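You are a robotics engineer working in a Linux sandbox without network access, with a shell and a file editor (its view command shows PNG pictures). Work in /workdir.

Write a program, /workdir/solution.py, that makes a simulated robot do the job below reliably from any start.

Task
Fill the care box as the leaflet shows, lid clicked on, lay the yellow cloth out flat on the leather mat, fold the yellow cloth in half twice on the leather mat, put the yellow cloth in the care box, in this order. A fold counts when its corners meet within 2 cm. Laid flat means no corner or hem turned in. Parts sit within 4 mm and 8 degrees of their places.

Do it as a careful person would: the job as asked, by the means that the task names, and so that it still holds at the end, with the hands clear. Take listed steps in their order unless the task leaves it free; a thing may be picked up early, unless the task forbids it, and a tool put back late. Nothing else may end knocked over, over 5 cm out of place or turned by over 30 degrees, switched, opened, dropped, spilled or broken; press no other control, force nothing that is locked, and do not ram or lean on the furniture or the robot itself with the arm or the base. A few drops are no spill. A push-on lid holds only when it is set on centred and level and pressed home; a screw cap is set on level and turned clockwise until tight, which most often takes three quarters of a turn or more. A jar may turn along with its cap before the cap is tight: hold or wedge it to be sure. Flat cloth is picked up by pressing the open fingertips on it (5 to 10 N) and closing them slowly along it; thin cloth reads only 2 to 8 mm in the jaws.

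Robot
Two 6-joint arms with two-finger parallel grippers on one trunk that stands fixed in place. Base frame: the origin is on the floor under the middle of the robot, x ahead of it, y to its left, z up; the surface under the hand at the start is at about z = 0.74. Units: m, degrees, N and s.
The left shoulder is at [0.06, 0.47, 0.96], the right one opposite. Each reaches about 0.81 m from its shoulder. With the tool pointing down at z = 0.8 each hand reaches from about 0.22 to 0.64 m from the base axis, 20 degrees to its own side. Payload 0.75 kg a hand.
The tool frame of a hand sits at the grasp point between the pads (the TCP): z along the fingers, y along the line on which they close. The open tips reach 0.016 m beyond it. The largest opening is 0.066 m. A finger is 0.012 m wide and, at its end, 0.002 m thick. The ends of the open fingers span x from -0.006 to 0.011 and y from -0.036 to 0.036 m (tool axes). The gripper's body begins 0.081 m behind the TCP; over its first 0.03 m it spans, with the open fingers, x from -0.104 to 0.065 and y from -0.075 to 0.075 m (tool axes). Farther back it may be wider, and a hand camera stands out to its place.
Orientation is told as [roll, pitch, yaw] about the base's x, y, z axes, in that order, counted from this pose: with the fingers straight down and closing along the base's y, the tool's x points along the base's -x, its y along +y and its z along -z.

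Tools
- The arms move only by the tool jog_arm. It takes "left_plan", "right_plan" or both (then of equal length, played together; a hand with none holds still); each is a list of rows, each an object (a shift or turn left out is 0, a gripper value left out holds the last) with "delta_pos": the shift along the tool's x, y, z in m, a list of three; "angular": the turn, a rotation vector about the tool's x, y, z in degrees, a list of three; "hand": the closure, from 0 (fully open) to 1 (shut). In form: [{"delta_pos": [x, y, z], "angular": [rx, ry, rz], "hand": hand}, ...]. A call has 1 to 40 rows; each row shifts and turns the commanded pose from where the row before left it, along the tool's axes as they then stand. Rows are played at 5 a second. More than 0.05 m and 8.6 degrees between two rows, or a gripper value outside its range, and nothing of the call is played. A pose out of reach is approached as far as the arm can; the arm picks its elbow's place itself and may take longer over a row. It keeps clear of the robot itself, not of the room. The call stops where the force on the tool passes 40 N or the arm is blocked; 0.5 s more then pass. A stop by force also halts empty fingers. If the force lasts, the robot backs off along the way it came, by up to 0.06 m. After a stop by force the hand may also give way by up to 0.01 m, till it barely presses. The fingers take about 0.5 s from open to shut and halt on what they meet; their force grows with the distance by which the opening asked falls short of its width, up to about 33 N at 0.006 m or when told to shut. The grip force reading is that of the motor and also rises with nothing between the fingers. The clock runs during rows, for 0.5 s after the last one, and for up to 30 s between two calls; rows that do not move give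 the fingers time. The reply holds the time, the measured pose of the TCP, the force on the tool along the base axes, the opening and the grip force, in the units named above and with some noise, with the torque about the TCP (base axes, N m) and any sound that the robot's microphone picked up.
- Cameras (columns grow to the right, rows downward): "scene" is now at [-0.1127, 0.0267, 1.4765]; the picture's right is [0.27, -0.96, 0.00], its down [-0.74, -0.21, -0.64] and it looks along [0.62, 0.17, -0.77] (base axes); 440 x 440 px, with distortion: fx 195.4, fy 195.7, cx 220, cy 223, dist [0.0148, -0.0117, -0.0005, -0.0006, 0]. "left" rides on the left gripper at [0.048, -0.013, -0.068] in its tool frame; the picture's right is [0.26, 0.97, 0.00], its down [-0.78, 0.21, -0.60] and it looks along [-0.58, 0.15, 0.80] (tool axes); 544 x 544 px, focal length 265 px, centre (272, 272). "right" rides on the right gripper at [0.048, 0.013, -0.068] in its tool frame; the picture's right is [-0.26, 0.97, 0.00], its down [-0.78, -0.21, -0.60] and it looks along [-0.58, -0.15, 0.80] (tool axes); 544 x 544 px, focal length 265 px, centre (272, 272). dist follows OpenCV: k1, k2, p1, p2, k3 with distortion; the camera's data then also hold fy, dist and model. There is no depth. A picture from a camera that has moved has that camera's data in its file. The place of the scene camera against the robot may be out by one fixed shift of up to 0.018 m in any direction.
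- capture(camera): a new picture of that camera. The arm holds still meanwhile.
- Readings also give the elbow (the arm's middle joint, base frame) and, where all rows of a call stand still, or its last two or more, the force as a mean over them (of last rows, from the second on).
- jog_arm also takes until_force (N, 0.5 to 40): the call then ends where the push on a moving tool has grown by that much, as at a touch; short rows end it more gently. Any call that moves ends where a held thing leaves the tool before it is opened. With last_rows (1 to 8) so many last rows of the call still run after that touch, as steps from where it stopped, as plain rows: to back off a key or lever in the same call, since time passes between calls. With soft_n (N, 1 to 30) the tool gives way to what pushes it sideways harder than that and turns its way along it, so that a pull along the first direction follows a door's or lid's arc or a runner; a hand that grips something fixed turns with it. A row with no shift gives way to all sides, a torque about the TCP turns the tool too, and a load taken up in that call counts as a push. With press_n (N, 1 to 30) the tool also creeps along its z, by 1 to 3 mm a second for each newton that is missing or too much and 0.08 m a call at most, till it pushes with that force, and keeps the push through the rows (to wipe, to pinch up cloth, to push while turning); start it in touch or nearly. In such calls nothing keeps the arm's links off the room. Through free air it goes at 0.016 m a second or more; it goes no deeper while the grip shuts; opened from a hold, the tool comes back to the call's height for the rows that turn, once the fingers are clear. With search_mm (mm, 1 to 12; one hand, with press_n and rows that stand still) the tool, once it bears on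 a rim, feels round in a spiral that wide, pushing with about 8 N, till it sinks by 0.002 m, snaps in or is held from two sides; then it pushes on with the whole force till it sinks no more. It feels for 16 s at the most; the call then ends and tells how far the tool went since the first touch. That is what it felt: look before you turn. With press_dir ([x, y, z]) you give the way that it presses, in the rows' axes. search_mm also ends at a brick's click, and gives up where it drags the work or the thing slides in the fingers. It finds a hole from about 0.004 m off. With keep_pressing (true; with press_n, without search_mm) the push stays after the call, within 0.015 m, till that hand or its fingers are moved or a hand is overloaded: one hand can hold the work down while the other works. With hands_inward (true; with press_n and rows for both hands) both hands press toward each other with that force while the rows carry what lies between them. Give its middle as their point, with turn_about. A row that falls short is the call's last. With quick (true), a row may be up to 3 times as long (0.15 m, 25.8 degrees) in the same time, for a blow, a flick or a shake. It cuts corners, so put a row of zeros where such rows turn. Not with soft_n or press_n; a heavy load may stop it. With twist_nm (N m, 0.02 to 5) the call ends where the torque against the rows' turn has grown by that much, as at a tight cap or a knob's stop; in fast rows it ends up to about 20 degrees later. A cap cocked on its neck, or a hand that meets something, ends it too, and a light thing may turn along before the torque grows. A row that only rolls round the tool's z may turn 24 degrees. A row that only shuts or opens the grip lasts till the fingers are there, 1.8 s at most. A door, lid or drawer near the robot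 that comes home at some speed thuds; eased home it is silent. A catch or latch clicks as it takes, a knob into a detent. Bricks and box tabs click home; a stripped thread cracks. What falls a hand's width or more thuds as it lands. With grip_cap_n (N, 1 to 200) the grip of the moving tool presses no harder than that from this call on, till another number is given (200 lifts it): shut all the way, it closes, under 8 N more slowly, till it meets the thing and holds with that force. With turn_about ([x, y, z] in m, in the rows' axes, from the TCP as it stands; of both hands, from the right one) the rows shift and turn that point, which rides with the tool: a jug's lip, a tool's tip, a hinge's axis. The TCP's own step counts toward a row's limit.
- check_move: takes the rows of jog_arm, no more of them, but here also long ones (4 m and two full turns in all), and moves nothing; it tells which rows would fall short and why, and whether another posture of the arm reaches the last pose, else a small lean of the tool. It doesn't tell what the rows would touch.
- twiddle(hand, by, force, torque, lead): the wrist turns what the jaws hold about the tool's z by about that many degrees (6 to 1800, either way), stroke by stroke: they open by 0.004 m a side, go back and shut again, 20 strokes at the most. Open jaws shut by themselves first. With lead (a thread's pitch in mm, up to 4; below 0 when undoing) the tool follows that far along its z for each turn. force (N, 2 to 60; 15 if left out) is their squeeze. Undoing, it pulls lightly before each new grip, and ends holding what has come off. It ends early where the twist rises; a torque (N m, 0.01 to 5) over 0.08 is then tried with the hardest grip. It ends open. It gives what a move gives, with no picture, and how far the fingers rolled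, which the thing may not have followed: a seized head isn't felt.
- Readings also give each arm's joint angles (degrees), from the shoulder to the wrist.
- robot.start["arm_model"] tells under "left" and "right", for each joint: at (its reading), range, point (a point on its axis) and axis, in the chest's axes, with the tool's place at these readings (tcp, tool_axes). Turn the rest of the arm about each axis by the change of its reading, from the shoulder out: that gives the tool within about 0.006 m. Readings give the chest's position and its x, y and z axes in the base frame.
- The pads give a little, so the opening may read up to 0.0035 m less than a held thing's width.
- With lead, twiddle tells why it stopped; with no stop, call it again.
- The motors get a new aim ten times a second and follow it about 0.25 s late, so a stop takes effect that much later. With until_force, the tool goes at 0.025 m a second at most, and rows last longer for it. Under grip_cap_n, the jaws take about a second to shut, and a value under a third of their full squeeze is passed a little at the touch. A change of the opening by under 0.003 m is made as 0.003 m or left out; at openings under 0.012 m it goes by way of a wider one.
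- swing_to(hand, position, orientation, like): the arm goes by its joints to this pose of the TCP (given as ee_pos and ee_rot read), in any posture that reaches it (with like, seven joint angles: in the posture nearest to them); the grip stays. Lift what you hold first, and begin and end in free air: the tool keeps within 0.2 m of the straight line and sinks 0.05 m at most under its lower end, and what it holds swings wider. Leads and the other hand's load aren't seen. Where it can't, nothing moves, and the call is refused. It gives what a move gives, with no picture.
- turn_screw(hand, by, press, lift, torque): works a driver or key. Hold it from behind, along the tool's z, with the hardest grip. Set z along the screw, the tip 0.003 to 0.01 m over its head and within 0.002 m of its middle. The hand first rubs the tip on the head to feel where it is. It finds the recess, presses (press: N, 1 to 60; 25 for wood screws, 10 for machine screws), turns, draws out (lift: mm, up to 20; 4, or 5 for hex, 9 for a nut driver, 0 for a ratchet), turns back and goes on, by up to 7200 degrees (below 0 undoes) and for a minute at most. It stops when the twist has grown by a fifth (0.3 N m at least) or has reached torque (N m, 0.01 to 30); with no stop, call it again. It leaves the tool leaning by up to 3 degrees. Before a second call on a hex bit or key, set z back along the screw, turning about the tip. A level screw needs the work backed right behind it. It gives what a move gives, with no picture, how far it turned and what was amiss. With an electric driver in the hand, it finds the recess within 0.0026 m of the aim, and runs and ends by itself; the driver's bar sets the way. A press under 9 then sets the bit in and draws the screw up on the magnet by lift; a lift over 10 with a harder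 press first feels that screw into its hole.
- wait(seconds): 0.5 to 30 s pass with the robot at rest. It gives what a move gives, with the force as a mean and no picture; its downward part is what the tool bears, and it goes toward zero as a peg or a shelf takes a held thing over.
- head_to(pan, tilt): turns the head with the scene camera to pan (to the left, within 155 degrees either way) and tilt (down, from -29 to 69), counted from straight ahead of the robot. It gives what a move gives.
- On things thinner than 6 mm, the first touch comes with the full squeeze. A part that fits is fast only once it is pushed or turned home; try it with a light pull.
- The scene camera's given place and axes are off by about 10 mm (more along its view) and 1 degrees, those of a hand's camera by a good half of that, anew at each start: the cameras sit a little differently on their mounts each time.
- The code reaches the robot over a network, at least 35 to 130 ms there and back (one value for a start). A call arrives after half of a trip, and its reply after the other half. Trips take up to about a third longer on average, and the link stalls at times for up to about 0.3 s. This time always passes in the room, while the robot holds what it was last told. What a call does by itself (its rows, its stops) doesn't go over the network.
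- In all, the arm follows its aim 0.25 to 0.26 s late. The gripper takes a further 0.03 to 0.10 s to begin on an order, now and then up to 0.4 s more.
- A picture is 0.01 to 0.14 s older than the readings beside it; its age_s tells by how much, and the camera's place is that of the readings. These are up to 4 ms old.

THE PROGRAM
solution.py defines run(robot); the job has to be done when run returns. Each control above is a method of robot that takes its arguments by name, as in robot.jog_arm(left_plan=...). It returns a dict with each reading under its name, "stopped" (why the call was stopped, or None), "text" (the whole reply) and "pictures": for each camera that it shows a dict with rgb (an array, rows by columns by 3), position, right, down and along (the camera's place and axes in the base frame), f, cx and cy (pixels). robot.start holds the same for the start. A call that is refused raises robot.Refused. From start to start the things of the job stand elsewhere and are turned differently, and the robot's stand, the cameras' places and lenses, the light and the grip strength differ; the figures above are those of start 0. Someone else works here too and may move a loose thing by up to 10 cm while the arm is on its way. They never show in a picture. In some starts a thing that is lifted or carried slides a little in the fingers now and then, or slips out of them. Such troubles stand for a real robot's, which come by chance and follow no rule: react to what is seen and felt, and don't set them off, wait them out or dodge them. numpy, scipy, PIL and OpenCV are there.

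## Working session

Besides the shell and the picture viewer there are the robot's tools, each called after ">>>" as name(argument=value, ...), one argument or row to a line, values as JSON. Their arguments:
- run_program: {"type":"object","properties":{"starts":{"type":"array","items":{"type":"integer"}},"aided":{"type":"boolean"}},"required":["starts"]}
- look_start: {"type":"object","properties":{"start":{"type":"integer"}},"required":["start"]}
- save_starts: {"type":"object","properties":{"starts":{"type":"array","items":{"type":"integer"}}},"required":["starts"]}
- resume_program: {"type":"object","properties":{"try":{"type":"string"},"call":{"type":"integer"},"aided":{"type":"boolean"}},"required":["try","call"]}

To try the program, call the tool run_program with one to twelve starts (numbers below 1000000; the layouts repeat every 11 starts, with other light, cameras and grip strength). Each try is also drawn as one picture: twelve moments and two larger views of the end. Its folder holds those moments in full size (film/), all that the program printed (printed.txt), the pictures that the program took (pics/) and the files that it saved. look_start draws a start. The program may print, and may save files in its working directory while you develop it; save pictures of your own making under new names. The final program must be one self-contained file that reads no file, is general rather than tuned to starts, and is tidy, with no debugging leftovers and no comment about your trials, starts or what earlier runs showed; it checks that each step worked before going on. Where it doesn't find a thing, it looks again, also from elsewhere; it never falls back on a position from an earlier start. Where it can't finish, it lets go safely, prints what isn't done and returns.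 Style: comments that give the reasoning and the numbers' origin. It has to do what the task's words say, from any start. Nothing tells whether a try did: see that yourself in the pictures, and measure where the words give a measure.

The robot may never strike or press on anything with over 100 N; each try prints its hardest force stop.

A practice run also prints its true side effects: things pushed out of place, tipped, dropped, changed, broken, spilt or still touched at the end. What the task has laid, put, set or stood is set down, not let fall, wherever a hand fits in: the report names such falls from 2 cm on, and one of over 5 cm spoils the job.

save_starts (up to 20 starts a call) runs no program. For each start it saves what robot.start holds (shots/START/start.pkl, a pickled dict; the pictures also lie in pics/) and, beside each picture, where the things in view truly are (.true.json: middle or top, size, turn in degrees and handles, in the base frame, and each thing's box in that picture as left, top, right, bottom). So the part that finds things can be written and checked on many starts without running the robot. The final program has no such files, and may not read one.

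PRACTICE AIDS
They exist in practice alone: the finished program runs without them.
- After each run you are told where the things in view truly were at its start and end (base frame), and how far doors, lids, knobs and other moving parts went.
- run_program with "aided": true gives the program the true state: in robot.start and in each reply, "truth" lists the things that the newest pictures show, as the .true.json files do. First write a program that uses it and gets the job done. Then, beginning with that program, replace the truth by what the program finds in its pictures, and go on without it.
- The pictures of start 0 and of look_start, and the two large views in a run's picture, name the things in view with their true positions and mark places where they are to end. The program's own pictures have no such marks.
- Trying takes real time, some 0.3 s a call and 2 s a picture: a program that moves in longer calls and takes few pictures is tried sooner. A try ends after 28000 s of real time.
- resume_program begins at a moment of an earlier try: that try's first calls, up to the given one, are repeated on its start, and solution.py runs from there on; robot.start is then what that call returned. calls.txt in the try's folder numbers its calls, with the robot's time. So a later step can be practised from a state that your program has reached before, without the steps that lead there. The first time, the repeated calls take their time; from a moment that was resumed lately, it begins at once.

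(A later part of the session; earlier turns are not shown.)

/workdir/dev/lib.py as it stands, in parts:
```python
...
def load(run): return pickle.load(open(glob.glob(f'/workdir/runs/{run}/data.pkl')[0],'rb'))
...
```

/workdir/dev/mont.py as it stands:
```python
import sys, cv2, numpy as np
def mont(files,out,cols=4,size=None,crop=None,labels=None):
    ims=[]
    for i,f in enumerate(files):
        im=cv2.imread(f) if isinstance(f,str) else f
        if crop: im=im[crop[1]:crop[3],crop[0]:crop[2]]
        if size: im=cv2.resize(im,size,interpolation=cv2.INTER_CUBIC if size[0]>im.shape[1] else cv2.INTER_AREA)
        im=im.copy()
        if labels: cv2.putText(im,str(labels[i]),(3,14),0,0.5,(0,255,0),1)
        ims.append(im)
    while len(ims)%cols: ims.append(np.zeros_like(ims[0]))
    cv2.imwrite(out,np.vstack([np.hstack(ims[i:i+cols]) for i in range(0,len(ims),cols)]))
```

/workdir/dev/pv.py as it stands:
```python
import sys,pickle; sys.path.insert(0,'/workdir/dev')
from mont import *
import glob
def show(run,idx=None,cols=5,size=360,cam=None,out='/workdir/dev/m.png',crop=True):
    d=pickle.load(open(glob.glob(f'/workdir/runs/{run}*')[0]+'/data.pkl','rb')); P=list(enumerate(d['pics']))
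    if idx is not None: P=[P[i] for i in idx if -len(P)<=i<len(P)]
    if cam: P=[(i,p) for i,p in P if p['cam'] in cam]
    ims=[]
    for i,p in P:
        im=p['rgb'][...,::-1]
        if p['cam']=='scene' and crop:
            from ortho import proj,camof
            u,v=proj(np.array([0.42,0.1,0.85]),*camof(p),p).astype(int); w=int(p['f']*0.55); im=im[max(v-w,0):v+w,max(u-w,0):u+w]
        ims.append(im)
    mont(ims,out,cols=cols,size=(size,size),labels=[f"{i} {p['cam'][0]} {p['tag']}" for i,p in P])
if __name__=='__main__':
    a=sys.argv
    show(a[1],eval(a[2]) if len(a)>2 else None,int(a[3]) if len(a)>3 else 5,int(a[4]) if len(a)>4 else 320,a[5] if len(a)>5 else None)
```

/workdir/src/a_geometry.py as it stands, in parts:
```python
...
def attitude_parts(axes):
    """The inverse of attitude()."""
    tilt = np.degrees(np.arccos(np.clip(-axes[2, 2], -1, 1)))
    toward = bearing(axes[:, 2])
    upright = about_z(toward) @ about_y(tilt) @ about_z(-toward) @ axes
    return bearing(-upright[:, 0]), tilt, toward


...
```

```bash
cd /workdir && cat dev/ex.py dev/pm.py
```

```text
"""dev harness: Body+Eyes with logging, and state kept for resume_program"""
import sys; sys.path.insert(0,'/workdir/dev')
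from lib import *
import lib,os,re,traceback
START=int(re.search(r'start(\d+)',os.getcwd()).group(1)) if 'start' in os.getcwd() else -1
class Rec:
    def __init__(s,robot): s.r=robot; s.start=robot.start; s.Refused=robot.Refused; s.pics=[]; s.state=robot.start; s.truth=None; s.tag=''; s.n=0; s.last={}
    def capture(s,camera):
        r=s.r.capture(camera=camera); s.n+=1; pic=r['pictures'][camera]; pic['cam']=camera; pic['tag']=s.tag or ' '.join(f.name for f in traceback.extract_stack()[-5:-2] if f.name not in('go','run','shoot'))[-22:]; pic['n']=s.n
        pic['state']={k:v for k,v in s.state.items() if k not in('pictures','truth','text')}
        pic['truth']=s.truth=r.get('truth'); s.pics.append(pic); return r
    def __getattr__(s,k):
        f=getattr(s.r,k)
        def g(**a):
            s.n+=1; s.state=f(**a)
            if s.state.get('stopped') and 'until_force' not in a and 'search_mm' not in a: print('STOP',s.n,s.state['stopped'].split(';')[0][8:90])
            if s.state.get('heard'): print('HEARD',s.n,s.state['heard'])
            return s.state
        return g
def calstate(e): return dict(off={h:e.body.arms[h].offsets for h in HANDS},cams={n:(c.error,c.grey,getattr(c,'mount',None)) for n,c in e.cameras.items()},fingers={n:c.fingers for n,c in e.cameras.items()},mat=e.mat,box=e.box)
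def restore(c,arms,cams):
    for h in HANDS: arms[h].offsets=c['off'][h]
    for n,(a,b,m) in c['cams'].items(): cams[n].error=a; cams[n].grey=b; cams[n].mount=m
    for n,f in c.get('fingers',{}).items(): cams[n].fingers=f
class LBody(Body):
    def play(s,plans,**o):
        before={h:s.reading(h) for h in plans}; cmd={h:s.command[h] for h in plans}
        r=Body.play(s,plans,**o)
        s.__dict__.setdefault('log',[]).extend(dict(h=h,n=s.robot.n,cmd=cmd[h],before=before[h],read=s.reading(h),o=o,stop=r,rows=len(plans[h])) for h in plans)
        return r
    def settle(s,*hands,**k):
        n=s.robot.n; m0=[s.aim[h][0]-s.pose(h)[0] for h in hands]; Body.settle(s,*hands,**k)
        s.__dict__.setdefault('slog',[]).extend((h,s.robot.n-n,m,s.aim[h][0]-s.pose(h)[0],k) for h,m in zip(hands,m0))
class X:
    def __init__(s,robot,survey=False):
        s0=pickle.load(open('/workdir/shots/0/start.pkl','rb'))
        if len(robot.start.get('pictures',{}))<3:
            st=dict(robot.start)
            if 'left_ee_pos' not in st: st=dict(robot.wait(seconds=0.5))
            st['arm_model']=s0['arm_model']; st['pictures']=s0['pictures']; robot.start=st
        s.r=Rec(robot); s.b=LBody(s.r); s.e=Eyes(s.b); f=f'/workdir/dev/cal/{START}.pkl'
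        if os.path.exists(f) and not survey:
            c=pickle.load(open(f,'rb')); restore(c,s.b.arms,s.e.cameras); s.e.mat=c['mat']; s.e.box=c['box']
            for h in HANDS: s.b.resync(h)
            s.b.park() if robot.start['time']==0 else 0
            if robot.start['time']==0: s.b.state=s.r.head_to(pan=12,tilt=53)
        else:
            s.e.survey(); pickle.dump(calstate(s.e),open(f,"wb"))
    def cap(s,cam,tag=''):
        s.r.tag=tag; v=View(s.r.capture(camera=cam)['pictures'][cam],s.e.cameras[cam]); s.r.tag=''; return v
    def T(s,name): return T(s.r.truth,name)
    def cloth(s,tag=''):
        s.cap('scene',tag); c=s.T('yellow cloth'); C=np.array(c['own_corners'])
        print(s.r.n,tag,'cloth',(C*1000).round().astype(int).tolist(),c.get('lies_open'),c.get('top_z'),{k:v for k,v in c.items() if k not in('own_corners','lies_open','top_z','name','corners','box','centre')} or '')
        s.off=s.e.mat[:3]-np.array([0.455,0.195+0.05*(START%11==8),0.742]); return C+s.off[:C.shape[1]]
    def st(s,h,tag=''):
        S=s.b.state; print(s.r.n,tag,h,'t',S['time'],'tip',s.b.fingertips(h),'F',S[h+'_wrist_force'],'w',S[h+'_width'],S[h+'_finger_force'],{k:v for k,v in S.items() if not k.startswith(('left','right','chest','head','t','pic','stopped'))} or '')
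    def save(s): pickle.dump({'pics':s.r.pics,'start':s.r.start,'cal':calstate(s.e),'log':s.b.__dict__.get('log'),'slog':s.b.__dict__.get('slog')},open('data.pkl','wb'))
    def P(s,h,tip,yaw,least=0,R=None,level=False):
        tip=np.array(tip,float); R=s.b.arms[h].leaning(tip,yaw,level,least) if R is None else R; return tip-TIP*R[:,2],R
def main(go,**k):
    def run(robot):
        x=X(robot,**k)
        try: go(x)
        finally: x.save()
    return run
def pinch(x,h,p,yaw,w=0.036,zt=0.741,press=6,n=6,cap=False,R=None,least=0,roll=0,sweep=0,soft=None,tag='',gcap=200,wend=0.0):
    b=x.b; A=b.arms[h]; A.REACH=0.575; pos,R=x.P(h,at_height(p,zt),yaw,R=R,level=True,least=least); del A.REACH
    R=R@rot([np.radians(roll-sweep),0,0]); cx=0.004-0.0045*np.clip(R[2,0]/0.15,-1,1); pos=at_height(p,zt)-TIP*R[:,2]-cx*R[:,0]
    b.travel(h,pos+0.03*UP,R,opening=w); b.move(h,(pos+0.012*UP,R),step=0.02); b.settle(h,within=0.001,tries=3)
    b.move(h,(pos+0.001*UP,R),step=0.01)
    o=dict(press_n=press,press_dir=(R.T@-UP).tolist())
    if soft: o['soft_n']=soft
    b.play({h:[{}]*5},**o)
    a=b.pose(h)[1]; t0=b.fingertips(h)+cx*a[:,0]; F=b.state[h+'_wrist_force'][2]
    if cap==True: x.cap(h,'pressed')
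    o.pop('soft_n',0); w0=b.width(h)
    rows=[{'hand':float(1-(wend+(w0-wend)*(1-k/n))/MAX_OPEN)} for k in range(1,n+1)]; o['grip_cap_n']=gcap
    if sweep:
        for r in rows[:n*2//3]: r['angular']=[2*sweep/(n*2//3),0,0]
        o['turn_about']=[0,0,TIP]
    if b.play({h:rows},**o): b.play({h:[rows[-1],{}]},**o)
    a2=b.pose(h)[1]
    print(x.r.n,tag,h[0],'tilt %.0f roll %.1f>%.1f'%(attitude_parts(R)[1],-np.degrees(a[2,1]),-np.degrees(a2[2,1])),(1000*(t0-at_height(p,zt))).round().astype(int),'F',F,'W',b.width(h),b.state[h+'_finger_force'])
    if cap: x.cap(h,tag or 'closed')
    return 0.0007<b.width(h)<0.025
def tipdir(x,view,c,z=0.742,r=0.03):
    """dev: direction in which the corner at c points, from the cloth mask"""
    a=np.arange(0,360,3.); P=at_height(c,z)+r*np.stack([heading(t) for t in a]); m=sample(view.mask('cloth'),view.project(P))
    v=(m[:,None]*np.stack([heading(t) for t in a])).sum(0); return bearing(-v),m.mean()*360
def pickyaw(x,h,p,d):
    out=x.b.arms[h].outward(p); return min((d+180,d),key=lambda y:abs(wrap(y-out))-(40 if y==d+180 else 0))
def release(x,hands,w=0.03,up=0.05):
    b=x.b; b.set_opening(hands,w,3)
    b.play({h:b.rows(h,b.line(h,b.aim[h],(b.aim[h][0]+up*UP,b.aim[h][1]),0.015)) for h in hands})

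def getcorner(x,h,c,dist=0.22):
    v=x.e.look(h,at_height(c,0.742),dist); cs=seen_corners(v,Area.around(c,0.12,0.0007),0.742)
    k=min(cs,key=lambda k:norm((k.tip-at_height(c,0.742))[:2])); print('corner',k.tip,[round(bearing(a)) for a in k.hems],np.round(k.lengths,3)); return k
def hempinch(x,h,k,i,w=0.05,along=None,inn=0.012,**o):
    p=k.tip+(along or w/2+0.009)*k.hems[i]+inn*k.hems[1-i]; yaw=bearing(k.hems[i])+90; out=x.b.arms[h].outward(p)
    yaw=out+wrap(yaw-out,180); return pinch(x,h,p,yaw,w=w,**o)
def two(x,xx,z,yc,d,yl=0,yr=0): return {'left':x.P('left',[xx,yc+d/2,z],yl),'right':x.P('right',[xx,yc-d/2,z],yr)}

def mk(C,i):
    """corner object from true corners"""
    t=at_height(C[i],0.743); return Corner(t,[unit(at_height(C[(i+d)%4]-C[i],0)) for d in(1,-1)],[.3,.3])
def top(x,tag,c=(0.41,0.19),dist=0.42):
    x.b.park('right'); x.r.tag=tag; v=x.e.look('left',at_height(c,0.74),dist,yaw=0,tilt=-8); x.r.tag=''; return v
def slide(x,h,p0,p1,zt=0.744,press=4,w=0.0,yaw=None,tag=''):
    b=x.b; A=b.arms[h]; A.REACH=0.57; p0=at_height(p0,zt); p1=at_height(p1,zt)
    yaw=A.outward(p0) if yaw is None else yaw
    far=max((p0,p1),key=lambda p:norm((p-A.shoulder)[:2])); R=A.leaning(far,yaw,w>0); del A.REACH
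    cx=0.004-0.0045*np.clip(R[2,0]/0.15,-1,1); pos=p0-TIP*R[:,2]-cx*R[:,0]
    b.travel(h,pos+0.03*UP,R,opening=w); b.move(h,(pos+0.008*UP,R),step=0.02); b.settle(h,within=0.002,tries=2); b.move(h,(pos+0.001*UP,R),step=0.01)
    o=dict(press_n=press,press_dir=(R.T@-UP).tolist()); n=int(np.ceil(norm(p1-p0)/0.006))
    b.play({h:[{}]*3+[{'delta_pos':(R.T@(p1-p0)/n).tolist()}]*n},**o)
    t=b.fingertips(h)+cx*R[:,0]; print(x.r.n,tag,'slide miss',(1000*(t-p1)).round(),b.state[h+'_wrist_force'])
    b.shift(h,0.03*UP,step=0.015)
def nextjob():
    f='/workdir/dev/queue.txt'; L=[l for l in open(f).read().split('\n') if l.strip()]
    open(f,'w').write('\n'.join(L[1:])); print('JOB',L[0]); return eval('dict(%s)'%L[0])
def laydown(x,hands,v,theta,L=0.135,end=0.012,drag=0.0,log=True,top=0.165,back=0,th0=0):
    """hands hold a crest; lift, then lay down moving along v"""
    b=x.b; p0={h:(b.fingertips(h),b.pose(h)[1]) for h in hands}; ax=np.cross(UP,v)
    def at(d,z,th=0):
        g={}
        for h in hands:
            R=rot(np.radians(th)*ax)@p0[h][1]; g[h]=(p0[h][0]+(d-back*(z!=top or d!=0))*v+z*UP-TIP*R[:,2],R)
        return g
    def go(*way,step):
        if len(hands)==2: b.move_both(*way,step=step)
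        else: b.move(hands[0],*[w[hands[0]] for w in way],step=step)
    go(at(0,top),step=0.015)
    if log: x.cloth('up')
    go(at(1e-6,top-0.005,th0),*[at(0.01+(L+drag-0.01)*t,L+(end-L)*t,th0+(theta-th0)*t) for t in np.linspace(0,1,6)],step=0.012)
    print('lag',[((b.aim[h][0]-b.pose(h)[0])*1000).round().tolist() for h in hands],[b.width(h) for h in hands])
    if log: x.cloth('down')
def letgo(x,hands,w=0.02,back=0.04):
    b=x.b; b.set_opening(hands,w,3)
    b.play({h:b.rows(h,b.line(h,b.aim[h],(b.aim[h][0]-back*b.aim[h][1][:,2],b.aim[h][1]),0.012)) for h in hands})
def gaps(C,pairs): print('gaps',[((C[i]-C[j])[:2]*1000).round().astype(int).tolist() for i,j in pairs])
def scoop(x,h,p,d,lean=45,w=0.025,run=0.035,before=0.012,press=5,zt=0.742,flip=False,cap=True,close=True,step=0.004,spin=0,tag=''):
    """lower finger slides on the mat along d, starting `before` ahead of edge point p"""
    b=x.b; d=unit(at_height(d,0)); out=b.arms[h].outward(p); yaw=out+wrap(bearing(d)+90-out,180)+180*flip
    R=attitude(yaw+spin,lean,bearing(d)); s=-np.sign(R[2,1])
    off=np.array([0.004,s*(w/2+0.002),TIP]); pos=at_height(p,zt)-before*d-R@off
    b.travel(h,pos+0.02*UP,R,opening=w); b.move(h,(pos+0.008*UP,R),step=0.02); b.settle(h,within=0.002,tries=2); b.move(h,(pos+0.001*UP,R),step=0.01)
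    o=dict(press_n=press,press_dir=(R.T@-UP).tolist()); n=int(np.ceil(run/step))
    b.play({h:[{}]*3+[{'delta_pos':(R.T@d*run/n).tolist()}]*n},**o)
    a,A=b.pose(h); print('scoop',tag,((a+A@off-at_height(p,zt))*1000).round(),b.state[h+'_wrist_force'])
    if cap: x.cap(h,tag)
    if not close: return
    n=4; b.play({h:[{'hand':float(1-w*(1-k/n)/MAX_OPEN),'delta_pos':[0,s*w/2/n*0.9,0]} for k in range(1,n+1)]+[{}]}); print('W',b.width(h)); b.resync(h)

def quiet(x):
    x.cap('scene','q'); return np.array(x.T('yellow cloth')['own_corners'])+x.e.mat[:3]-np.array([0.455,0.195+0.05*(START%11==8),0.742])
def edgegrip(x,h,p,d,w=0.044,gap=0.004,pin=0.0,press=8,zt=0.743,roll=1.5,gcap=5,n=6,flip=False,lean=0,cap=True,tag=''):
    """outer finger on the mat `gap` outside edge point p, inner finger on the cloth; d points inward"""
    b=x.b; A=b.arms[h]; d=unit(at_height(d,0)); out=A.outward(p); yaw=out+wrap(bearing(d)+90-out,180)+180*flip
    c=at_height(p,zt)+(w/2-gap)*d; A.REACH=0.575; R=A.leaning(c,yaw,True,lean); del A.REACH
    R=rot(np.radians(-roll)*np.cross(UP,d))@R; cx=0.004-0.0045*np.clip(R[2,0]/0.15,-1,1); pos=c-TIP*R[:,2]-cx*R[:,0]
    b.travel(h,pos+0.03*UP,R,opening=w); b.move(h,(pos+0.012*UP,R),step=0.02); b.settle(h,within=0.001,tries=3); b.move(h,(pos+0.001*UP,R),step=0.01)
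    o=dict(press_n=press,press_dir=(R.T@-UP).tolist()); b.play({h:[{}]*5},**o); t0=b.fingertips(h)+cx*R[:,0]
    if cap: x.cap(h,'pressed')
    w0=b.width(h); rows=[{'hand':float(1-w0*(1-k/n)/MAX_OPEN),'delta_pos':(R.T@d*pin*w/2/n).tolist()} for k in range(1,n+1)]; o['grip_cap_n']=gcap
    if b.play({h:rows+[{}]},**o): b.play({h:[{'hand':1.0},{}]},**o)
    print(x.r.n,tag,h[0],'tilt %.0f'%attitude_parts(R)[1],(1000*(t0-c)).round(),'moved',(1000*(b.fingertips(h)+cx*R[:,0]-t0)@d).round(),'W',b.width(h),b.state[h+'_finger_force'])
    if cap: x.cap(h,'closed')
    return 0.0007<b.width(h)<0.025
def carry(x,h,p1,R1,height,n=10,step=0.015):
    b=x.b; p0,R0=b.fingertips(h),b.pose(h)[1]; way=[]; rv=rot_vec(R1@R0.T)
    for t in np.linspace(0,1,n+1)[1:]:
        R=rot(rv*t)@R0; p=p0+(p1-p0)*(1-np.cos(np.pi*t))/2+height*np.sin(np.pi*t)*UP; way.append((p-TIP*R[:,2],R))
    return way
def spin(x,h,c0,c1,yaw0,by,w=0.066,press=4,zt=0.75):
    b=x.b; R=attitude(yaw0); pos=at_height(c0,zt)+TIP*UP-0.004*R[:,0]
    b.travel(h,pos+0.03*UP,R,opening=w); b.move(h,(pos+0.008*UP,R),step=0.02); b.settle(h,within=0.002,tries=2); b.move(h,(pos,R),step=0.01)
    n=int(np.ceil(max(abs(by)/6,norm(np.subtract(c1,c0)[:2])/0.006))); rows=[{}]*3; d=at_height(np.subtract(c1,c0),0)/n
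    for k in range(n): rows.append({'delta_pos':(attitude(yaw0+by*k/n).T@d).tolist(),'angular':[0,0,-by/n]})
    b.play({h:rows},press_n=press); print('spin',b.fingertips(h),np.round(attitude_parts(b.pose(h)[1])),b.state[h+'_wrist_force'])
    b.shift(h,0.04*UP,step=0.015)
import sys,cv2,numpy as np; sys.path.insert(0,'/workdir/dev')
from pv import show
a=sys.argv; rows=[]
for r in a[1].split(','):
    show(r,eval(a[2]),int(a[3]),int(a[4]),a[5] if len(a)>5 else None); rows.append(cv2.imread('/workdir/dev/m.png'))
W=max(r.shape[1] for r in rows); cv2.imwrite('/workdir/dev/m.png',np.vstack([np.pad(r,((0,0),(0,W-r.shape[1]),(0,0))) for r in rows]))
```

>>> run_program(
  starts=[6,7,8,9,15,3],
  aided=true,
)

```text
start 6: the program ran to its end; ended at 430 s after 376 calls; force stops 0; side effects: none; picture: runs/054_start6/film.png
truly, at the start (base frame, m): care box middle [0.489, 0.421, 0.753], turned -162.0 degrees; polish tin middle [0.576, -0.02, 0.759], turned -97.0 degrees; polish brush middle [0.676, 0.196, 0.757], turned -101.0 degrees; polish tin lid middle [0.616, -0.114, 0.745], turned -123.0 degrees; yellow cloth middle [0.389, -0.132, 0.758], its own corners [[0.358, -0.022, 0.741], [0.364, -0.124, 0.741], [0.49, -0.229, 0.741], [0.319, -0.151, 0.741]], 24% lying open; leather mat top [0.455, 0.195, 0.742], turned -90.0 degrees; care box top [0.478, 0.456, 0.746], turned -162.0 degrees; long candle arm middle [0.31, -0.595, 0.769], turned -90.0 degrees; candlestick foot middle [0.49, -0.595, 0.819], turned -90.0 degrees; drip pan middle [0.41, -0.355, 0.745], turned -90.0 degrees; drip pan middle [0.315, -0.355, 0.745], turned -90.0 degrees; candlestick leaflet middle [0.779, -0.595, 0.873], turned -90.0 degrees; drip pan middle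 [0.5, -0.307, 0.745], turned -90.0 degrees
truly, at the end (base frame, m): care box middle [0.451, 0.504, 0.751], turned -90.0 degrees; polish brush middle [0.557, 0.46, 0.764], turned -91.0 degrees; polish tin lid middle [0.556, 0.57, 0.78], turned -46.0 degrees; yellow cloth middle [0.389, -0.132, 0.758], its own corners [[0.358, -0.022, 0.741], [0.364, -0.124, 0.741], [0.49, -0.229, 0.741], [0.319, -0.151, 0.741]], 24% lying open; leather mat top [0.455, 0.195, 0.742], turned -90.0 degrees; care box top [0.414, 0.504, 0.745], turned -90.0 degrees; flat offcut middle [0.265, 0.752, 0.888], turned -173.0 degrees; drip pan middle [0.315, -0.355, 0.745], turned -90.0 degrees; drip pan middle [0.41, -0.355, 0.745], turned -90.0 degrees; long candle arm middle [0.31, -0.595, 0.769], turned -90.0 degrees; drip pan middle [0.315, -0.26, 0.745], turned -90.0 degrees; drip pan middle [0.41, -0.26, 0.745], turned -90.0 degrees; drip pan middle [0.5, -0.307, 0.745], turned -90.0 degrees; candlestick foot middle [0.49, -0.595, 0.819], turned -90.0 degrees; large forged hook middle [0.07, 0.73, 0.883], turned -172.0 degrees; short candle arm middle [0.585, -0.32, 0.767], turned -90.0 degrees
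   check tin [-0.1  0.7  0.9] [270.2   0.1  -0.3] 0.98
IN tin 152
HEARD 213 snap
   check lid [-1.2  2.  -1.1] [270.    1.    0.6] 0.86
IN lid 219
the brush was not found within reach; trying again
the brush was not found within reach; trying again
the brush was not found within reach; trying again
   check brush [0.  1.8 0.9] [268.9  -3.2   3.7] 0.68
IN brush 375

start 7: the program crashed; ended at 195 s after 158 calls; force stops 4, the hardest at 46 N; side effects: none; picture: runs/054_start7/film.png
truly, at the start (base frame, m): care box middle [0.454, 0.416, 0.753], turned 59.0 degrees; polish tin middle [0.493, -0.046, 0.759], turned -85.0 degrees; polish brush middle [0.628, -0.075, 0.757], turned -74.0 degrees; polish tin lid middle [0.661, 0.113, 0.747], turned 31.0 degrees; yellow cloth middle [0.389, -0.132, 0.758], its own corners [[0.358, -0.022, 0.741], [0.364, -0.124, 0.741], [0.49, -0.229, 0.741], [0.319, -0.151, 0.741]], 24% lying open; leather mat top [0.455, 0.195, 0.742], turned -90.0 degrees; care box top [0.486, 0.397, 0.747], turned 59.0 degrees; drip pan middle [0.315, -0.26, 0.745], turned -90.0 degrees; drip pan middle [0.41, -0.26, 0.745], turned -90.0 degrees; drip pan middle [0.315, -0.355, 0.745], turned -90.0 degrees; drip pan middle [0.41, -0.355, 0.745], turned -90.0 degrees; drip pan middle [0.5, -0.307, 0.745], turned -90.0 degrees
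truly, at the end (base frame, m): care box middle [0.451, 0.544, 0.752], turned 166.0 degrees; polish tin middle [0.493, -0.046, 0.759], turned -85.0 degrees; polish brush middle [0.628, -0.075, 0.757], turned -74.0 degrees; polish tin lid middle [0.661, 0.113, 0.747], turned 31.0 degrees; yellow cloth middle [0.389, -0.132, 0.758], its own corners [[0.358, -0.022, 0.741], [0.364, -0.124, 0.741], [0.49, -0.229, 0.741], [0.319, -0.151, 0.741]], 24% lying open; leather mat top [0.455, 0.195, 0.742], turned -90.0 degrees; care box top [0.46, 0.58, 0.745], turned 166.0 degrees; flat offcut middle [0.265, 0.752, 0.888], turned -173.0 degrees; large forged hook middle [0.07, 0.73, 0.883], turned -172.0 degrees; large forged hook middle [0.12, 0.82, 0.883], turned -158.0 degrees; drip pan middle [0.315, -0.355, 0.745], turned -90.0 degrees; drip pan middle [0.41, -0.355, 0.745], turned -90.0 degrees; long candle arm middle [0.31, -0.595, 0.769], turned -90.0 degrees; drip pan middle [0.315, -0.26, 0.745], turned -90.0 degrees; drip pan middle [0.41, -0.26, 0.745], turned -90.0 degrees; drip pan middle [0.5, -0.307, 0.745], turned -90.0 degrees
STOP 87 in row 24 (left hand): the arm was blocked
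STOP 106 in row 3 (left hand): the force on the tool passed its limit at 43 N (the readings
STOP 122 in row 3 (left hand): the force on the tool passed its limit at 46 N (the readings
STOP 139 in row 3 (left hand): the force on the tool passed its limit at 42 N (the readings
STOP 155 in row 3 (left hand): the force on the tool passed its limit at 42 N (the readings
Traceback (most recent call last):
  File "/workdir/dev/ex.py", line 64, in run
    try: go(x)
         ~~^^^
  File "/workdir/dev/t_kit.py", line 6, in go
    k.fill(part); print('IN',part.name,x.r.n)
    ~~~~~~^^^^^^
  File "/workdir/src/h_kit.py", line 334, in fill
    self.place_box()
    ~~~~~~~~~~~~~~^^
  File "/workdir/src/h_kit.py", line 60, in place_box
    raise Trouble("the box could not be moved off the mat")
lib.Trouble: the box could not be moved off the mat

start 8: the program crashed; ended at 753 s after 661 calls; force stops 0; side effects: none; picture: runs/054_start8/film.png
truly, at the start (base frame, m): care box middle [0.537, 0.444, 0.753], turned -9.0 degrees; polish tin middle [0.483, -0.009, 0.759], turned 81.0 degrees; polish brush middle [0.625, 0.081, 0.759], turned 124.0 degrees; polish tin lid middle [0.615, -0.061, 0.745], turned -85.0 degrees; yellow cloth middle [0.389, -0.082, 0.758], its own corners [[0.358, 0.028, 0.741], [0.364, -0.074, 0.741], [0.49, -0.179, 0.741], [0.319, -0.101, 0.741]], 24% lying open; leather mat top [0.455, 0.245, 0.742], turned -90.0 degrees; care box top [0.531, 0.408, 0.747], turned -9.0 degrees; drip pan middle [0.315, -0.21, 0.745], turned -90.0 degrees; drip pan middle [0.41, -0.21, 0.745], turned -90.0 degrees; care kit leaflet middle [0.805, 0.309, 0.873], turned -87.0 degrees; drip pan middle [0.315, -0.305, 0.745], turned -90.0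 degrees; drip pan middle [0.41, -0.305, 0.745], turned -90.0 degrees
truly, at the end (base frame, m): care box middle [0.458, 0.555, 0.751], turned -90.0 degrees; polish brush middle [0.625, 0.081, 0.759], turned 124.0 degrees; yellow cloth middle [0.389, -0.082, 0.758], its own corners [[0.358, 0.028, 0.741], [0.364, -0.074, 0.741], [0.49, -0.179, 0.741], [0.319, -0.101, 0.741]], 24% lying open; leather mat top [0.455, 0.245, 0.742], turned -90.0 degrees; care box top [0.421, 0.555, 0.745], turned -90.0 degrees; care kit leaflet middle [0.805, 0.309, 0.873], turned -87.0 degrees; long candle arm middle [0.31, -0.545, 0.769], turned -90.0 degrees; drip pan middle [0.315, -0.305, 0.745], turned -90.0 degrees; drip pan middle [0.41, -0.305, 0.745], turned -90.0 degrees; short candle arm middle [0.585, -0.27, 0.767], turned -90.0 degrees; candlestick foot middle [0.49, -0.545, 0.819], turned -90.0 degrees; drip pan middle [0.41, -0.21, 0.745], turned -90.0 degrees; drip pan middle [0.5, -0.257, 0.745], turned -90.0 degrees; drip pan middle [0.315, -0.21, 0.745], turned -90.0 degrees
the tin did not go in; trying again
the tin did not go in; trying again
the tin did not go in; trying again
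   check tin [-0.2  1.4  2.4] [269.9  -2.3  -2.9] 0.91
IN tin 388
HEARD 451 snap
   check lid [-0.5 -1.2 -0.3] [268.2   2.4 -10. ] 0.78
IN lid 457
the brush was not found within reach; trying again
the brush was not found within reach; trying again
the brush was not found within reach; trying again
the brush was not found within reach; trying again
the brush was not found within reach; trying again
the brush was not found within reach; trying again
Traceback (most recent call last):
  File "/workdir/dev/ex.py", line 64, in run
    try: go(x)
         ~~^^^
  File "/workdir/dev/t_kit.py", line 6, in go
    k.fill(part); print('IN',part.name,x.r.n)
    ~~~~~~^^^^^^
  File "/workdir/src/h_kit.py", line 345, in fill
    raise Trouble(f"the {part.name} is not in its place")
lib.Trouble: the brush is not in its place

start 9: the program crashed; ended at 218 s after 178 calls; force stops 0; side effects: none; picture: runs/054_start9/film.png
truly, at the start (base frame, m): care box middle [0.414, 0.419, 0.753], turned 177.0 degrees; polish tin middle [0.59, -0.036, 0.759], turned -91.0 degrees; polish brush middle [0.645, -0.203, 0.757], turned -90.0 degrees; polish tin lid middle [0.522, -0.143, 0.745], turned 49.0 degrees; yellow cloth middle [0.389, -0.132, 0.758], its own corners [[0.358, -0.022, 0.741], [0.364, -0.124, 0.741], [0.49, -0.229, 0.741], [0.319, -0.151, 0.741]], 24% lying open; leather mat top [0.455, 0.195, 0.742], turned -90.0 degrees; care box top [0.416, 0.456, 0.746], turned 177.0 degrees; long candle arm middle [0.31, -0.595, 0.769], turned -90.0 degrees; candlestick foot middle [0.49, -0.595, 0.819], turned -90.0 degrees; care kit leaflet middle [0.771, 0.144, 0.873], turned -89.0 degrees; drip pan middle [0.41, -0.355, 0.745], turned -90.0 degrees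; drip pan middle [0.315, -0.355, 0.745], turned -90.0 degrees
truly, at the end (base frame, m): care box middle [0.693, 1.05, 0.011], turned -105.0 degrees; polish tin middle [0.423, 0.051, 0.768], turned -136.0 degrees; polish brush middle [0.645, -0.203, 0.757], turned -90.0 degrees; polish tin lid middle [0.522, -0.143, 0.745], turned 49.0 degrees; yellow cloth middle [0.389, -0.132, 0.758], its own corners [[0.358, -0.022, 0.741], [0.364, -0.124, 0.741], [0.49, -0.229, 0.741], [0.319, -0.151, 0.741]], 24% lying open; leather mat top [0.455, 0.195, 0.742], turned -90.0 degrees; drip pan middle [0.315, -0.355, 0.745], turned -90.0 degrees; flat offcut middle [0.265, 0.752, 0.888], turned -173.0 degrees; drip pan middle [0.41, -0.355, 0.745], turned -90.0 degrees; long candle arm middle [0.31, -0.595, 0.769], turned -90.0 degrees; drip pan middle [0.315, -0.26, 0.745], turned -90.0 degrees; drip pan middle [0.41, -0.26, 0.745], turned -90.0 degrees; drip pan middle [0.5, -0.307, 0.745], turned -90.0 degrees; candlestick foot middle [0.49, -0.595, 0.819], turned -90.0 degrees; large forged hook middle [0.07, 0.73, 0.883], turned -172.0 degrees; short candle arm middle [0.585, -0.32, 0.767], turned -90.0 degrees
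HEARD 162 thud
the tin did not go in; trying again
Traceback (most recent call last):
  File "/workdir/dev/ex.py", line 64, in run
    try: go(x)
         ~~^^^
  File "/workdir/dev/t_kit.py", line 6, in go
    k.fill(part); print('IN',part.name,x.r.n)
    ~~~~~~^^^^^^
  File "/workdir/src/h_kit.py", line 334, in fill
    self.place_box()
    ~~~~~~~~~~~~~~^^
  File "/workdir/src/h_kit.py", line 49, in place_box
    box = eyes.find_box()
  File "/workdir/src/f_eyes.py", line 96, in find_box
    raise Trouble("the box was not found")
lib.Trouble: the box was not found

start 15: the program ran to its end; ended at 417 s after 367 calls; force stops 0; side effects: none; picture: runs/054_start15/film.png
truly, at the start (base frame, m): care box middle [0.489, 0.428, 0.752], turned -101.0 degrees; polish tin middle [0.465, -0.044, 0.759], turned -2.0 degrees; polish brush middle [0.68, -0.155, 0.757], turned -9.0 degrees; polish tin lid middle [0.568, -0.142, 0.745], turned 91.0 degrees; yellow cloth middle [0.389, -0.132, 0.758], its own corners [[0.358, -0.022, 0.741], [0.364, -0.124, 0.741], [0.49, -0.229, 0.741], [0.319, -0.151, 0.741]], 24% lying open; leather mat top [0.455, 0.195, 0.742], turned -90.0 degrees; care box top [0.453, 0.435, 0.746], turned -101.0 degrees; drip pan middle [0.315, -0.26, 0.745], turned -90.0 degrees; drip pan middle [0.41, -0.26, 0.745], turned -90.0 degrees; drip pan middle [0.315, -0.355, 0.745], turned -90.0 degrees
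truly, at the end (base frame, m): care box middle [0.442, 0.506, 0.751], turned -91.0 degrees; polish brush middle [0.548, 0.462, 0.762], turned 89.0 degrees; polish tin lid middle [0.547, 0.57, 0.78], turned 166.0 degrees; yellow cloth middle [0.389, -0.132, 0.758], its own corners [[0.358, -0.022, 0.741], [0.364, -0.124, 0.741], [0.49, -0.229, 0.741], [0.319, -0.151, 0.741]], 24% lying open; leather mat top [0.455, 0.195, 0.742], turned -90.0 degrees; care box top [0.405, 0.506, 0.745], turned -91.0 degrees; flat offcut middle [0.265, 0.752, 0.888], turned -173.0 degrees; drip pan middle [0.315, -0.355, 0.745], turned -90.0 degrees; drip pan middle [0.41, -0.355, 0.745], turned -90.0 degrees; long candle arm middle [0.31, -0.595, 0.769], turned -90.0 degrees; drip pan middle [0.315, -0.26, 0.745], turned -90.0 degrees; drip pan middle [0.41, -0.26, 0.745], turned -90.0 degrees; drip pan middle [0.5, -0.307, 0.745], turned -90.0 degrees; large forged hook middle [0.07, 0.73, 0.883], turned -172.0 degrees; candlestick foot middle [0.49, -0.595, 0.819], turned -90.0 degrees; short candle arm middle [0.585, -0.32, 0.767], turned -90.0 degrees
the tin did not go in; trying again
   check tin [-0.6  3.1  0.3] [269.7   0.2  -1.1] 0.84
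IN tin 213
HEARD 285 snap
   check lid [-0.4  1.7 -1. ] [270.6   1.5   1. ] 0.86
IN lid 291
   check brush [-0.3  1.7  2.1] [270.2   2.    9.7] 0.73
IN brush 366

start 3: the program crashed; ended at 486 s after 421 calls; force stops 3, the hardest at 47 N; side effects: none; picture: runs/054_start3/film.png
truly, at the start (base frame, m): care box middle [0.387, 0.442, 0.752], turned -178.0 degrees; polish tin middle [0.661, 0.179, 0.76], turned -9.0 degrees; polish brush middle [0.559, -0.066, 0.757], turned -2.0 degrees; polish tin lid middle [0.614, -0.151, 0.745], turned 100.0 degrees; yellow cloth middle [0.389, -0.132, 0.758], its own corners [[0.358, -0.022, 0.741], [0.364, -0.124, 0.741], [0.49, -0.228, 0.741], [0.319, -0.151, 0.741]], 24% lying open; leather mat top [0.455, 0.195, 0.742], turned -90.0 degrees; care box top [0.385, 0.479, 0.746], turned -178.0 degrees; drip pan middle [0.315, -0.26, 0.745], turned -90.0 degrees; drip pan middle [0.41, -0.26, 0.745], turned -90.0 degrees; drip pan middle [0.5, -0.307, 0.745], turned -90.0 degrees; drip pan middle [0.315, -0.355, 0.745], turned -90.0 degrees; drip pan middle [0.41, -0.355, 0.745], turned -90.0 degrees; care kit leaflet middle [0.812, 0.159, 0.873], turned -87.0 degrees; short candle arm middle [0.585, -0.32, 0.767], turned -90.0 degrees
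truly, at the end (base frame, m): care box middle [0.459, 0.501, 0.751], turned -90.0 degrees; polish tin middle [0.415, 0.076, 0.761], turned -34.0 degrees; polish brush middle [0.559, -0.066, 0.757], turned -2.0 degrees; polish tin lid middle [0.415, 0.076, 0.777], turned 114.0 degrees; yellow cloth middle [0.389, -0.132, 0.758], its own corners [[0.358, -0.022, 0.741], [0.364, -0.124, 0.741], [0.49, -0.228, 0.741], [0.319, -0.151, 0.741]], 24% lying open; leather mat top [0.455, 0.195, 0.742], turned -90.0 degrees; care box top [0.422, 0.501, 0.745], turned -90.0 degrees; drip pan middle [0.315, -0.355, 0.745], turned -90.0 degrees; drip pan middle [0.41, -0.355, 0.745], turned -90.0 degrees; flat offcut middle [0.265, 0.752, 0.888], turned -173.0 degrees; long candle arm middle [0.31, -0.595, 0.769], turned -90.0 degrees; drip pan middle [0.315, -0.26, 0.745], turned -90.0 degrees; drip pan middle [0.41, -0.26, 0.745], turned -90.0 degrees; drip pan middle [0.5, -0.305, 0.745], turned -89.0 degrees; candlestick foot middle [0.49, -0.595, 0.819], turned -90.0 degrees; short candle arm middle [0.585, -0.32, 0.767], turned -90.0 degrees
   check tin [-0.1  0.6  0.5] [270.   -0.1   0.4] 0.97
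IN tin 144
HEARD 237 snap
   check lid [ 1.3  6.1 -0.6] [269.6  -0.4   0.7] 0.87
the lid slipped; trying again
STOP 299 in row 1 (right hand): the force on the tool passed its limit at 40 N (the reading
the fingers came down on the lid; trying again
STOP 326 in row 1 (right hand): the force on the tool passed its limit at 40 N (the reading
STOP 329 in row 1 (right hand): the force on the tool passed its limit at 47 N (the reading
the lid was not gripped; trying again
the lid was not gripped; trying again
the lid was not found within reach; trying again
Traceback (most recent call last):
  File "/workdir/dev/ex.py", line 64, in run
    try: go(x)
         ~~^^^
  File "/workdir/dev/t_kit.py", line 6, in go
    k.fill(part); print('IN',part.name,x.r.n)
    ~~~~~~^^^^^^
  File "/workdir/src/h_kit.py", line 345, in fill
    raise Trouble(f"the {part.name} is not in its place")
lib.Trouble: the lid is not in its place
```

View /workdir/runs/054_start9/film.png

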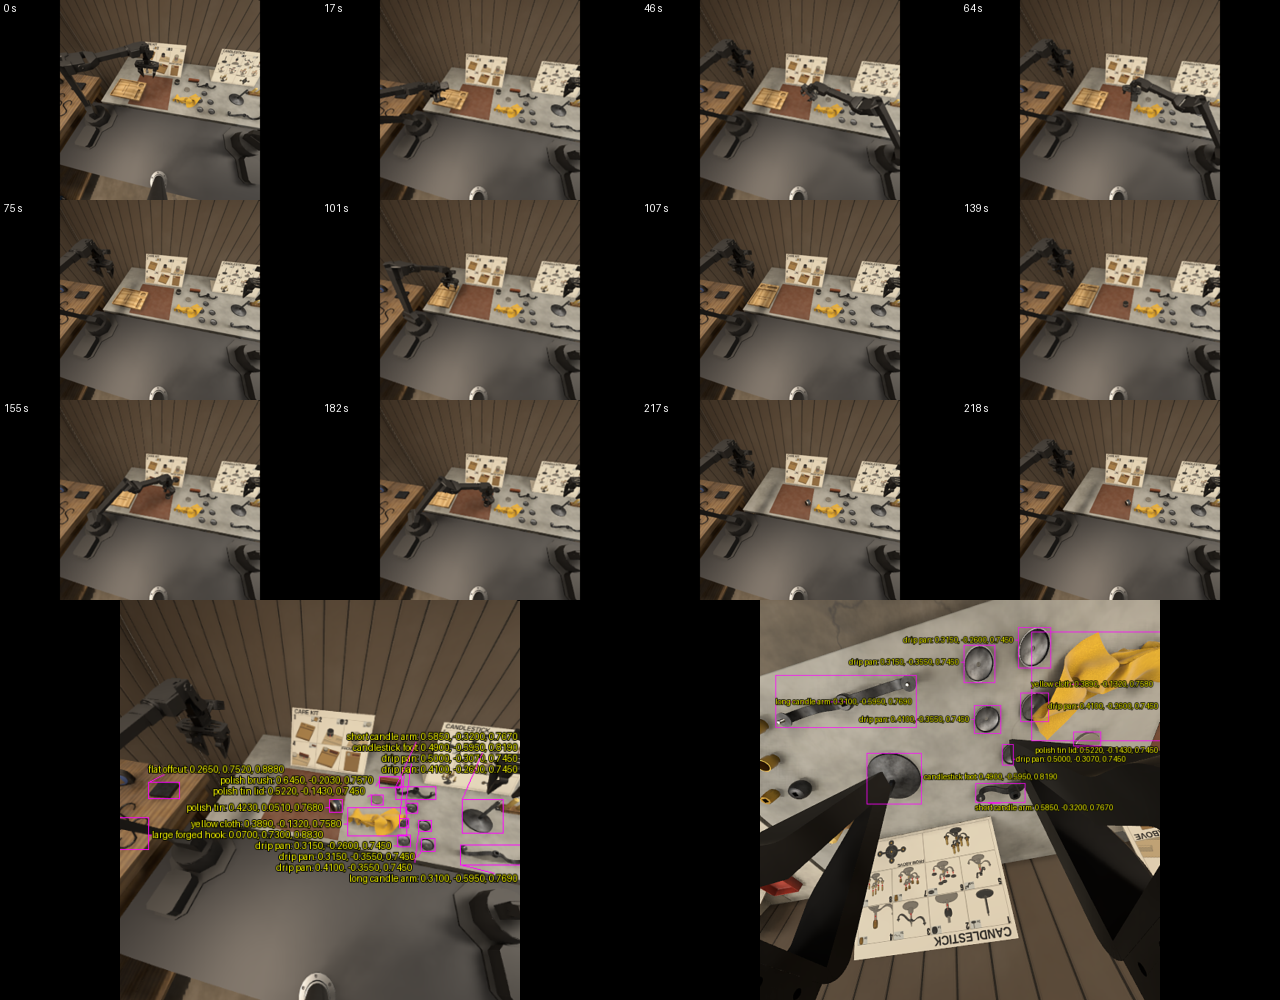

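```bash
cd /workdir && cat dev/pv.py; cat > dev/ls.py <<'E'
import sys; sys.path.insert(0,'/workdir/dev')
from lib import *
d=load(sys.argv[1]); names=sys.argv[2].split(',') if len(sys.argv)>2 else []
a=int(sys.argv[3]) if len(sys.argv)>3 else 18; b=int(sys.argv[4]) if len(sys.argv)>4 else 999
for i,p in enumerate(d['pics']):
    if i<a or i>b: continue
    s=''
    for n in names:
        t=[o for o in (p['truth'] or []) if o['name']==n]
        if t: t=t[0]; s+=' | %s y%.0f t%s'%((np.array(t['centre'])*1000).round().astype(int).tolist(),t.get('yaw',0),t.get('tilt'))
    print(i,p['n'],p['cam'][0],p['tag'][-14:],s)
E
python3 dev/ls.py 054_start9 'care box,polish tin'; sed -n '140,170p' runs/054_start9/calls.txt | cut -c1-150
```

```text
import sys,pickle; sys.path.insert(0,'/workdir/dev')
from mont import *
import glob
def show(run,idx=None,cols=5,size=360,cam=None,out='/workdir/dev/m.png',crop=True):
    d=pickle.load(open(glob.glob(f'/workdir/runs/{run}*')[0]+'/data.pkl','rb')); P=list(enumerate(d['pics']))
    if idx is not None: P=[P[i] for i in idx if -len(P)<=i<len(P)]
    if cam: P=[(i,p) for i,p in P if p['cam'] in cam]
    ims=[]
    for i,p in P:
        im=p['rgb'][...,::-1]
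        if p['cam']=='scene' and crop:
            from ortho import proj,camof
            u,v=proj(np.array([0.42,0.1,0.85]),*camof(p),p).astype(int); w=int(p['f']*0.55); im=im[max(v-w,0):v+w,max(u-w,0):u+w]
        ims.append(im)
    mont(ims,out,cols=cols,size=(size,size),labels=[f"{i} {p['cam'][0]} {p['tag']}" for i,p in P])
if __name__=='__main__':
    a=sys.argv
    show(a[1],eval(a[2]) if len(a)>2 else None,int(a[3]) if len(a)>3 else 5,int(a[4]) if len(a)>4 else 320,a[5] if len(a)>5 else None)
18 56 s d_box overview  | [414, 419, 753] y177 t1 | [590, -36, 759] y-91 t0
19 59 l  find_box look  | [414, 419, 753] y177 t1 | [590, -36, 759] y-91 t0
20 76 s d_box overview  | [446, 501, 751] y-90 t0 | [590, -36, 759] y-91 t0
21 79 l  find_box look  | [446, 501, 751] y-90 t0 | [590, -36, 759] y-91 t0
22 81 s round overview  | [446, 501, 751] y-90 t0 | [590, -36, 759] y-91 t0
23 82 s round overview  | [446, 501, 751] y-90 t0 | [590, -36, 759] y-91 t0
24 85 r tch find hover  | [446, 501, 751] y-90 t0 | [590, -36, 759] y-91 t0
25 112 l tch find hover  | [446, 501, 751] y-90 t0 | [507, 62, 761] y-76 t0
26 114 s round overview  | [446, 501, 751] y-90 t0 | [507, 62, 761] y-76 t0
27 117 l tch find hover  | [446, 501, 751] y-90 t0 | [507, 62, 761] y-76 t0
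28 143 l tch find hover  | [446, 501, 751] y-90 t0 | [412, 61, 761] y-70 t0
29 161 l put_in line_up  | [474, 627, 751] y-50 t0 | [571, 567, 790] y-61 t72
30 176 s d_box overview  | [693, 1050, 11] y-105 t0 | [423, 51, 768] y-136 t90
31 177 s d_box overview  | [693, 1050, 11] y-105 t0 | [423, 51, 768] y-136 t90
32 178 s d_box overview  | [693, 1050, 11] y-105 t0 | [423, 51, 768] y-136 t90
140 174.6 s jog_arm
141 175.7 s jog_arm
142 176.7 s jog_arm
143 176.8 s capture
144 177.9 s jog_arm
145 178.7 s jog_arm
146 179.6 s jog_arm
147 180.6 s jog_arm
148 181.4 s jog_arm
149 182.2 s jog_arm
150 183.0 s jog_arm
151 183.8 s jog_arm
152 184.6 s jog_arm
153 185.4 s jog_arm
154 186.2 s jog_arm
155 187.7 s jog_arm
156 188.5 s jog_arm
157 194.0 s jog_arm
158 194.8 s jog_arm
159 195.6 s jog_arm
160 196.6 s jog_arm
161 196.7 s capture
162 202.0 s jog_arm
163 203.0 s jog_arm
164 203.9 s jog_arm
165 204.8 s jog_arm
166 205.6 s jog_arm
167 206.4 s jog_arm
168 207.2 s jog_arm
169 209.1 s jog_arm
170 210.5 s jog_arm
```

```bash
cd /workdir && python3 dev/pm.py 054_start9 '[24,25,27,28,29]' 5 300 && python3 - <<'E'
import sys; sys.path.insert(0,'/workdir/dev')
from lib import *
d=load('054_start9')
for l in d['log']:
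    if 143<=l['n']<=165: print(l['n'],l['h'][0],l['read'][0],np.round(attitude_parts(l['read'][1])),l['rows'],l['o'],l['stop'])
E
```

```text
144 l [0.408 0.062 0.797] [-50.   3. 136.] 2 {} None
145 l [0.415 0.062 0.799] [-50.   2. 141.] 1 {} None
146 l [0.418 0.061 0.809] [-50.   1. 124.] 1 {} None
147 l [0.419 0.06  0.793] [-50.   0.  85.] 2 {} None
148 l [0.418 0.061 0.788] [-50.   1. 123.] 1 {} None
149 l [0.417 0.062 0.787] [-50.   1. 130.] 1 {} None
150 l [0.415 0.061 0.786] [-50.   1. 144.] 1 {} None
151 l [0.417 0.059 0.788] [-50.   1. 143.] 1 {} None
152 l [0.418 0.058 0.785] [-50.   1. 146.] 1 {} None
153 l [0.416 0.06  0.782] [-50.   1. 141.] 1 {} None
154 l [0.416 0.061 0.781] [-50.   1. 135.] 1 {} None
155 l [0.415 0.062 0.781] [-50.   1. 130.] 1 {'grip_cap_n': 200} None
156 l [0.415 0.062 0.781] [-50.   1. 130.] 1 {} None
157 l [0.557 0.553 0.814] [  -2.    1. -137.] 24 {} None
158 l [0.558 0.56  0.814] [  -2.    1. -119.] 1 {} None
159 l [0.554 0.566 0.81 ] [  -1.    1. -148.] 1 {} None
160 l [0.553 0.566 0.809] [  -1.    1. -150.] 2 {} None
162 l [0.418 0.08  0.802] [-49.   2. 113.] 22 {} None
163 l [0.42  0.078 0.787] [-49.   1. 103.] 2 {} None
164 l [0.413 0.071 0.783] [-49.   1. 116.] 1 {} None
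165 l [0.411 0.07  0.783] [-50.   1. 126.] 1 {} None
```

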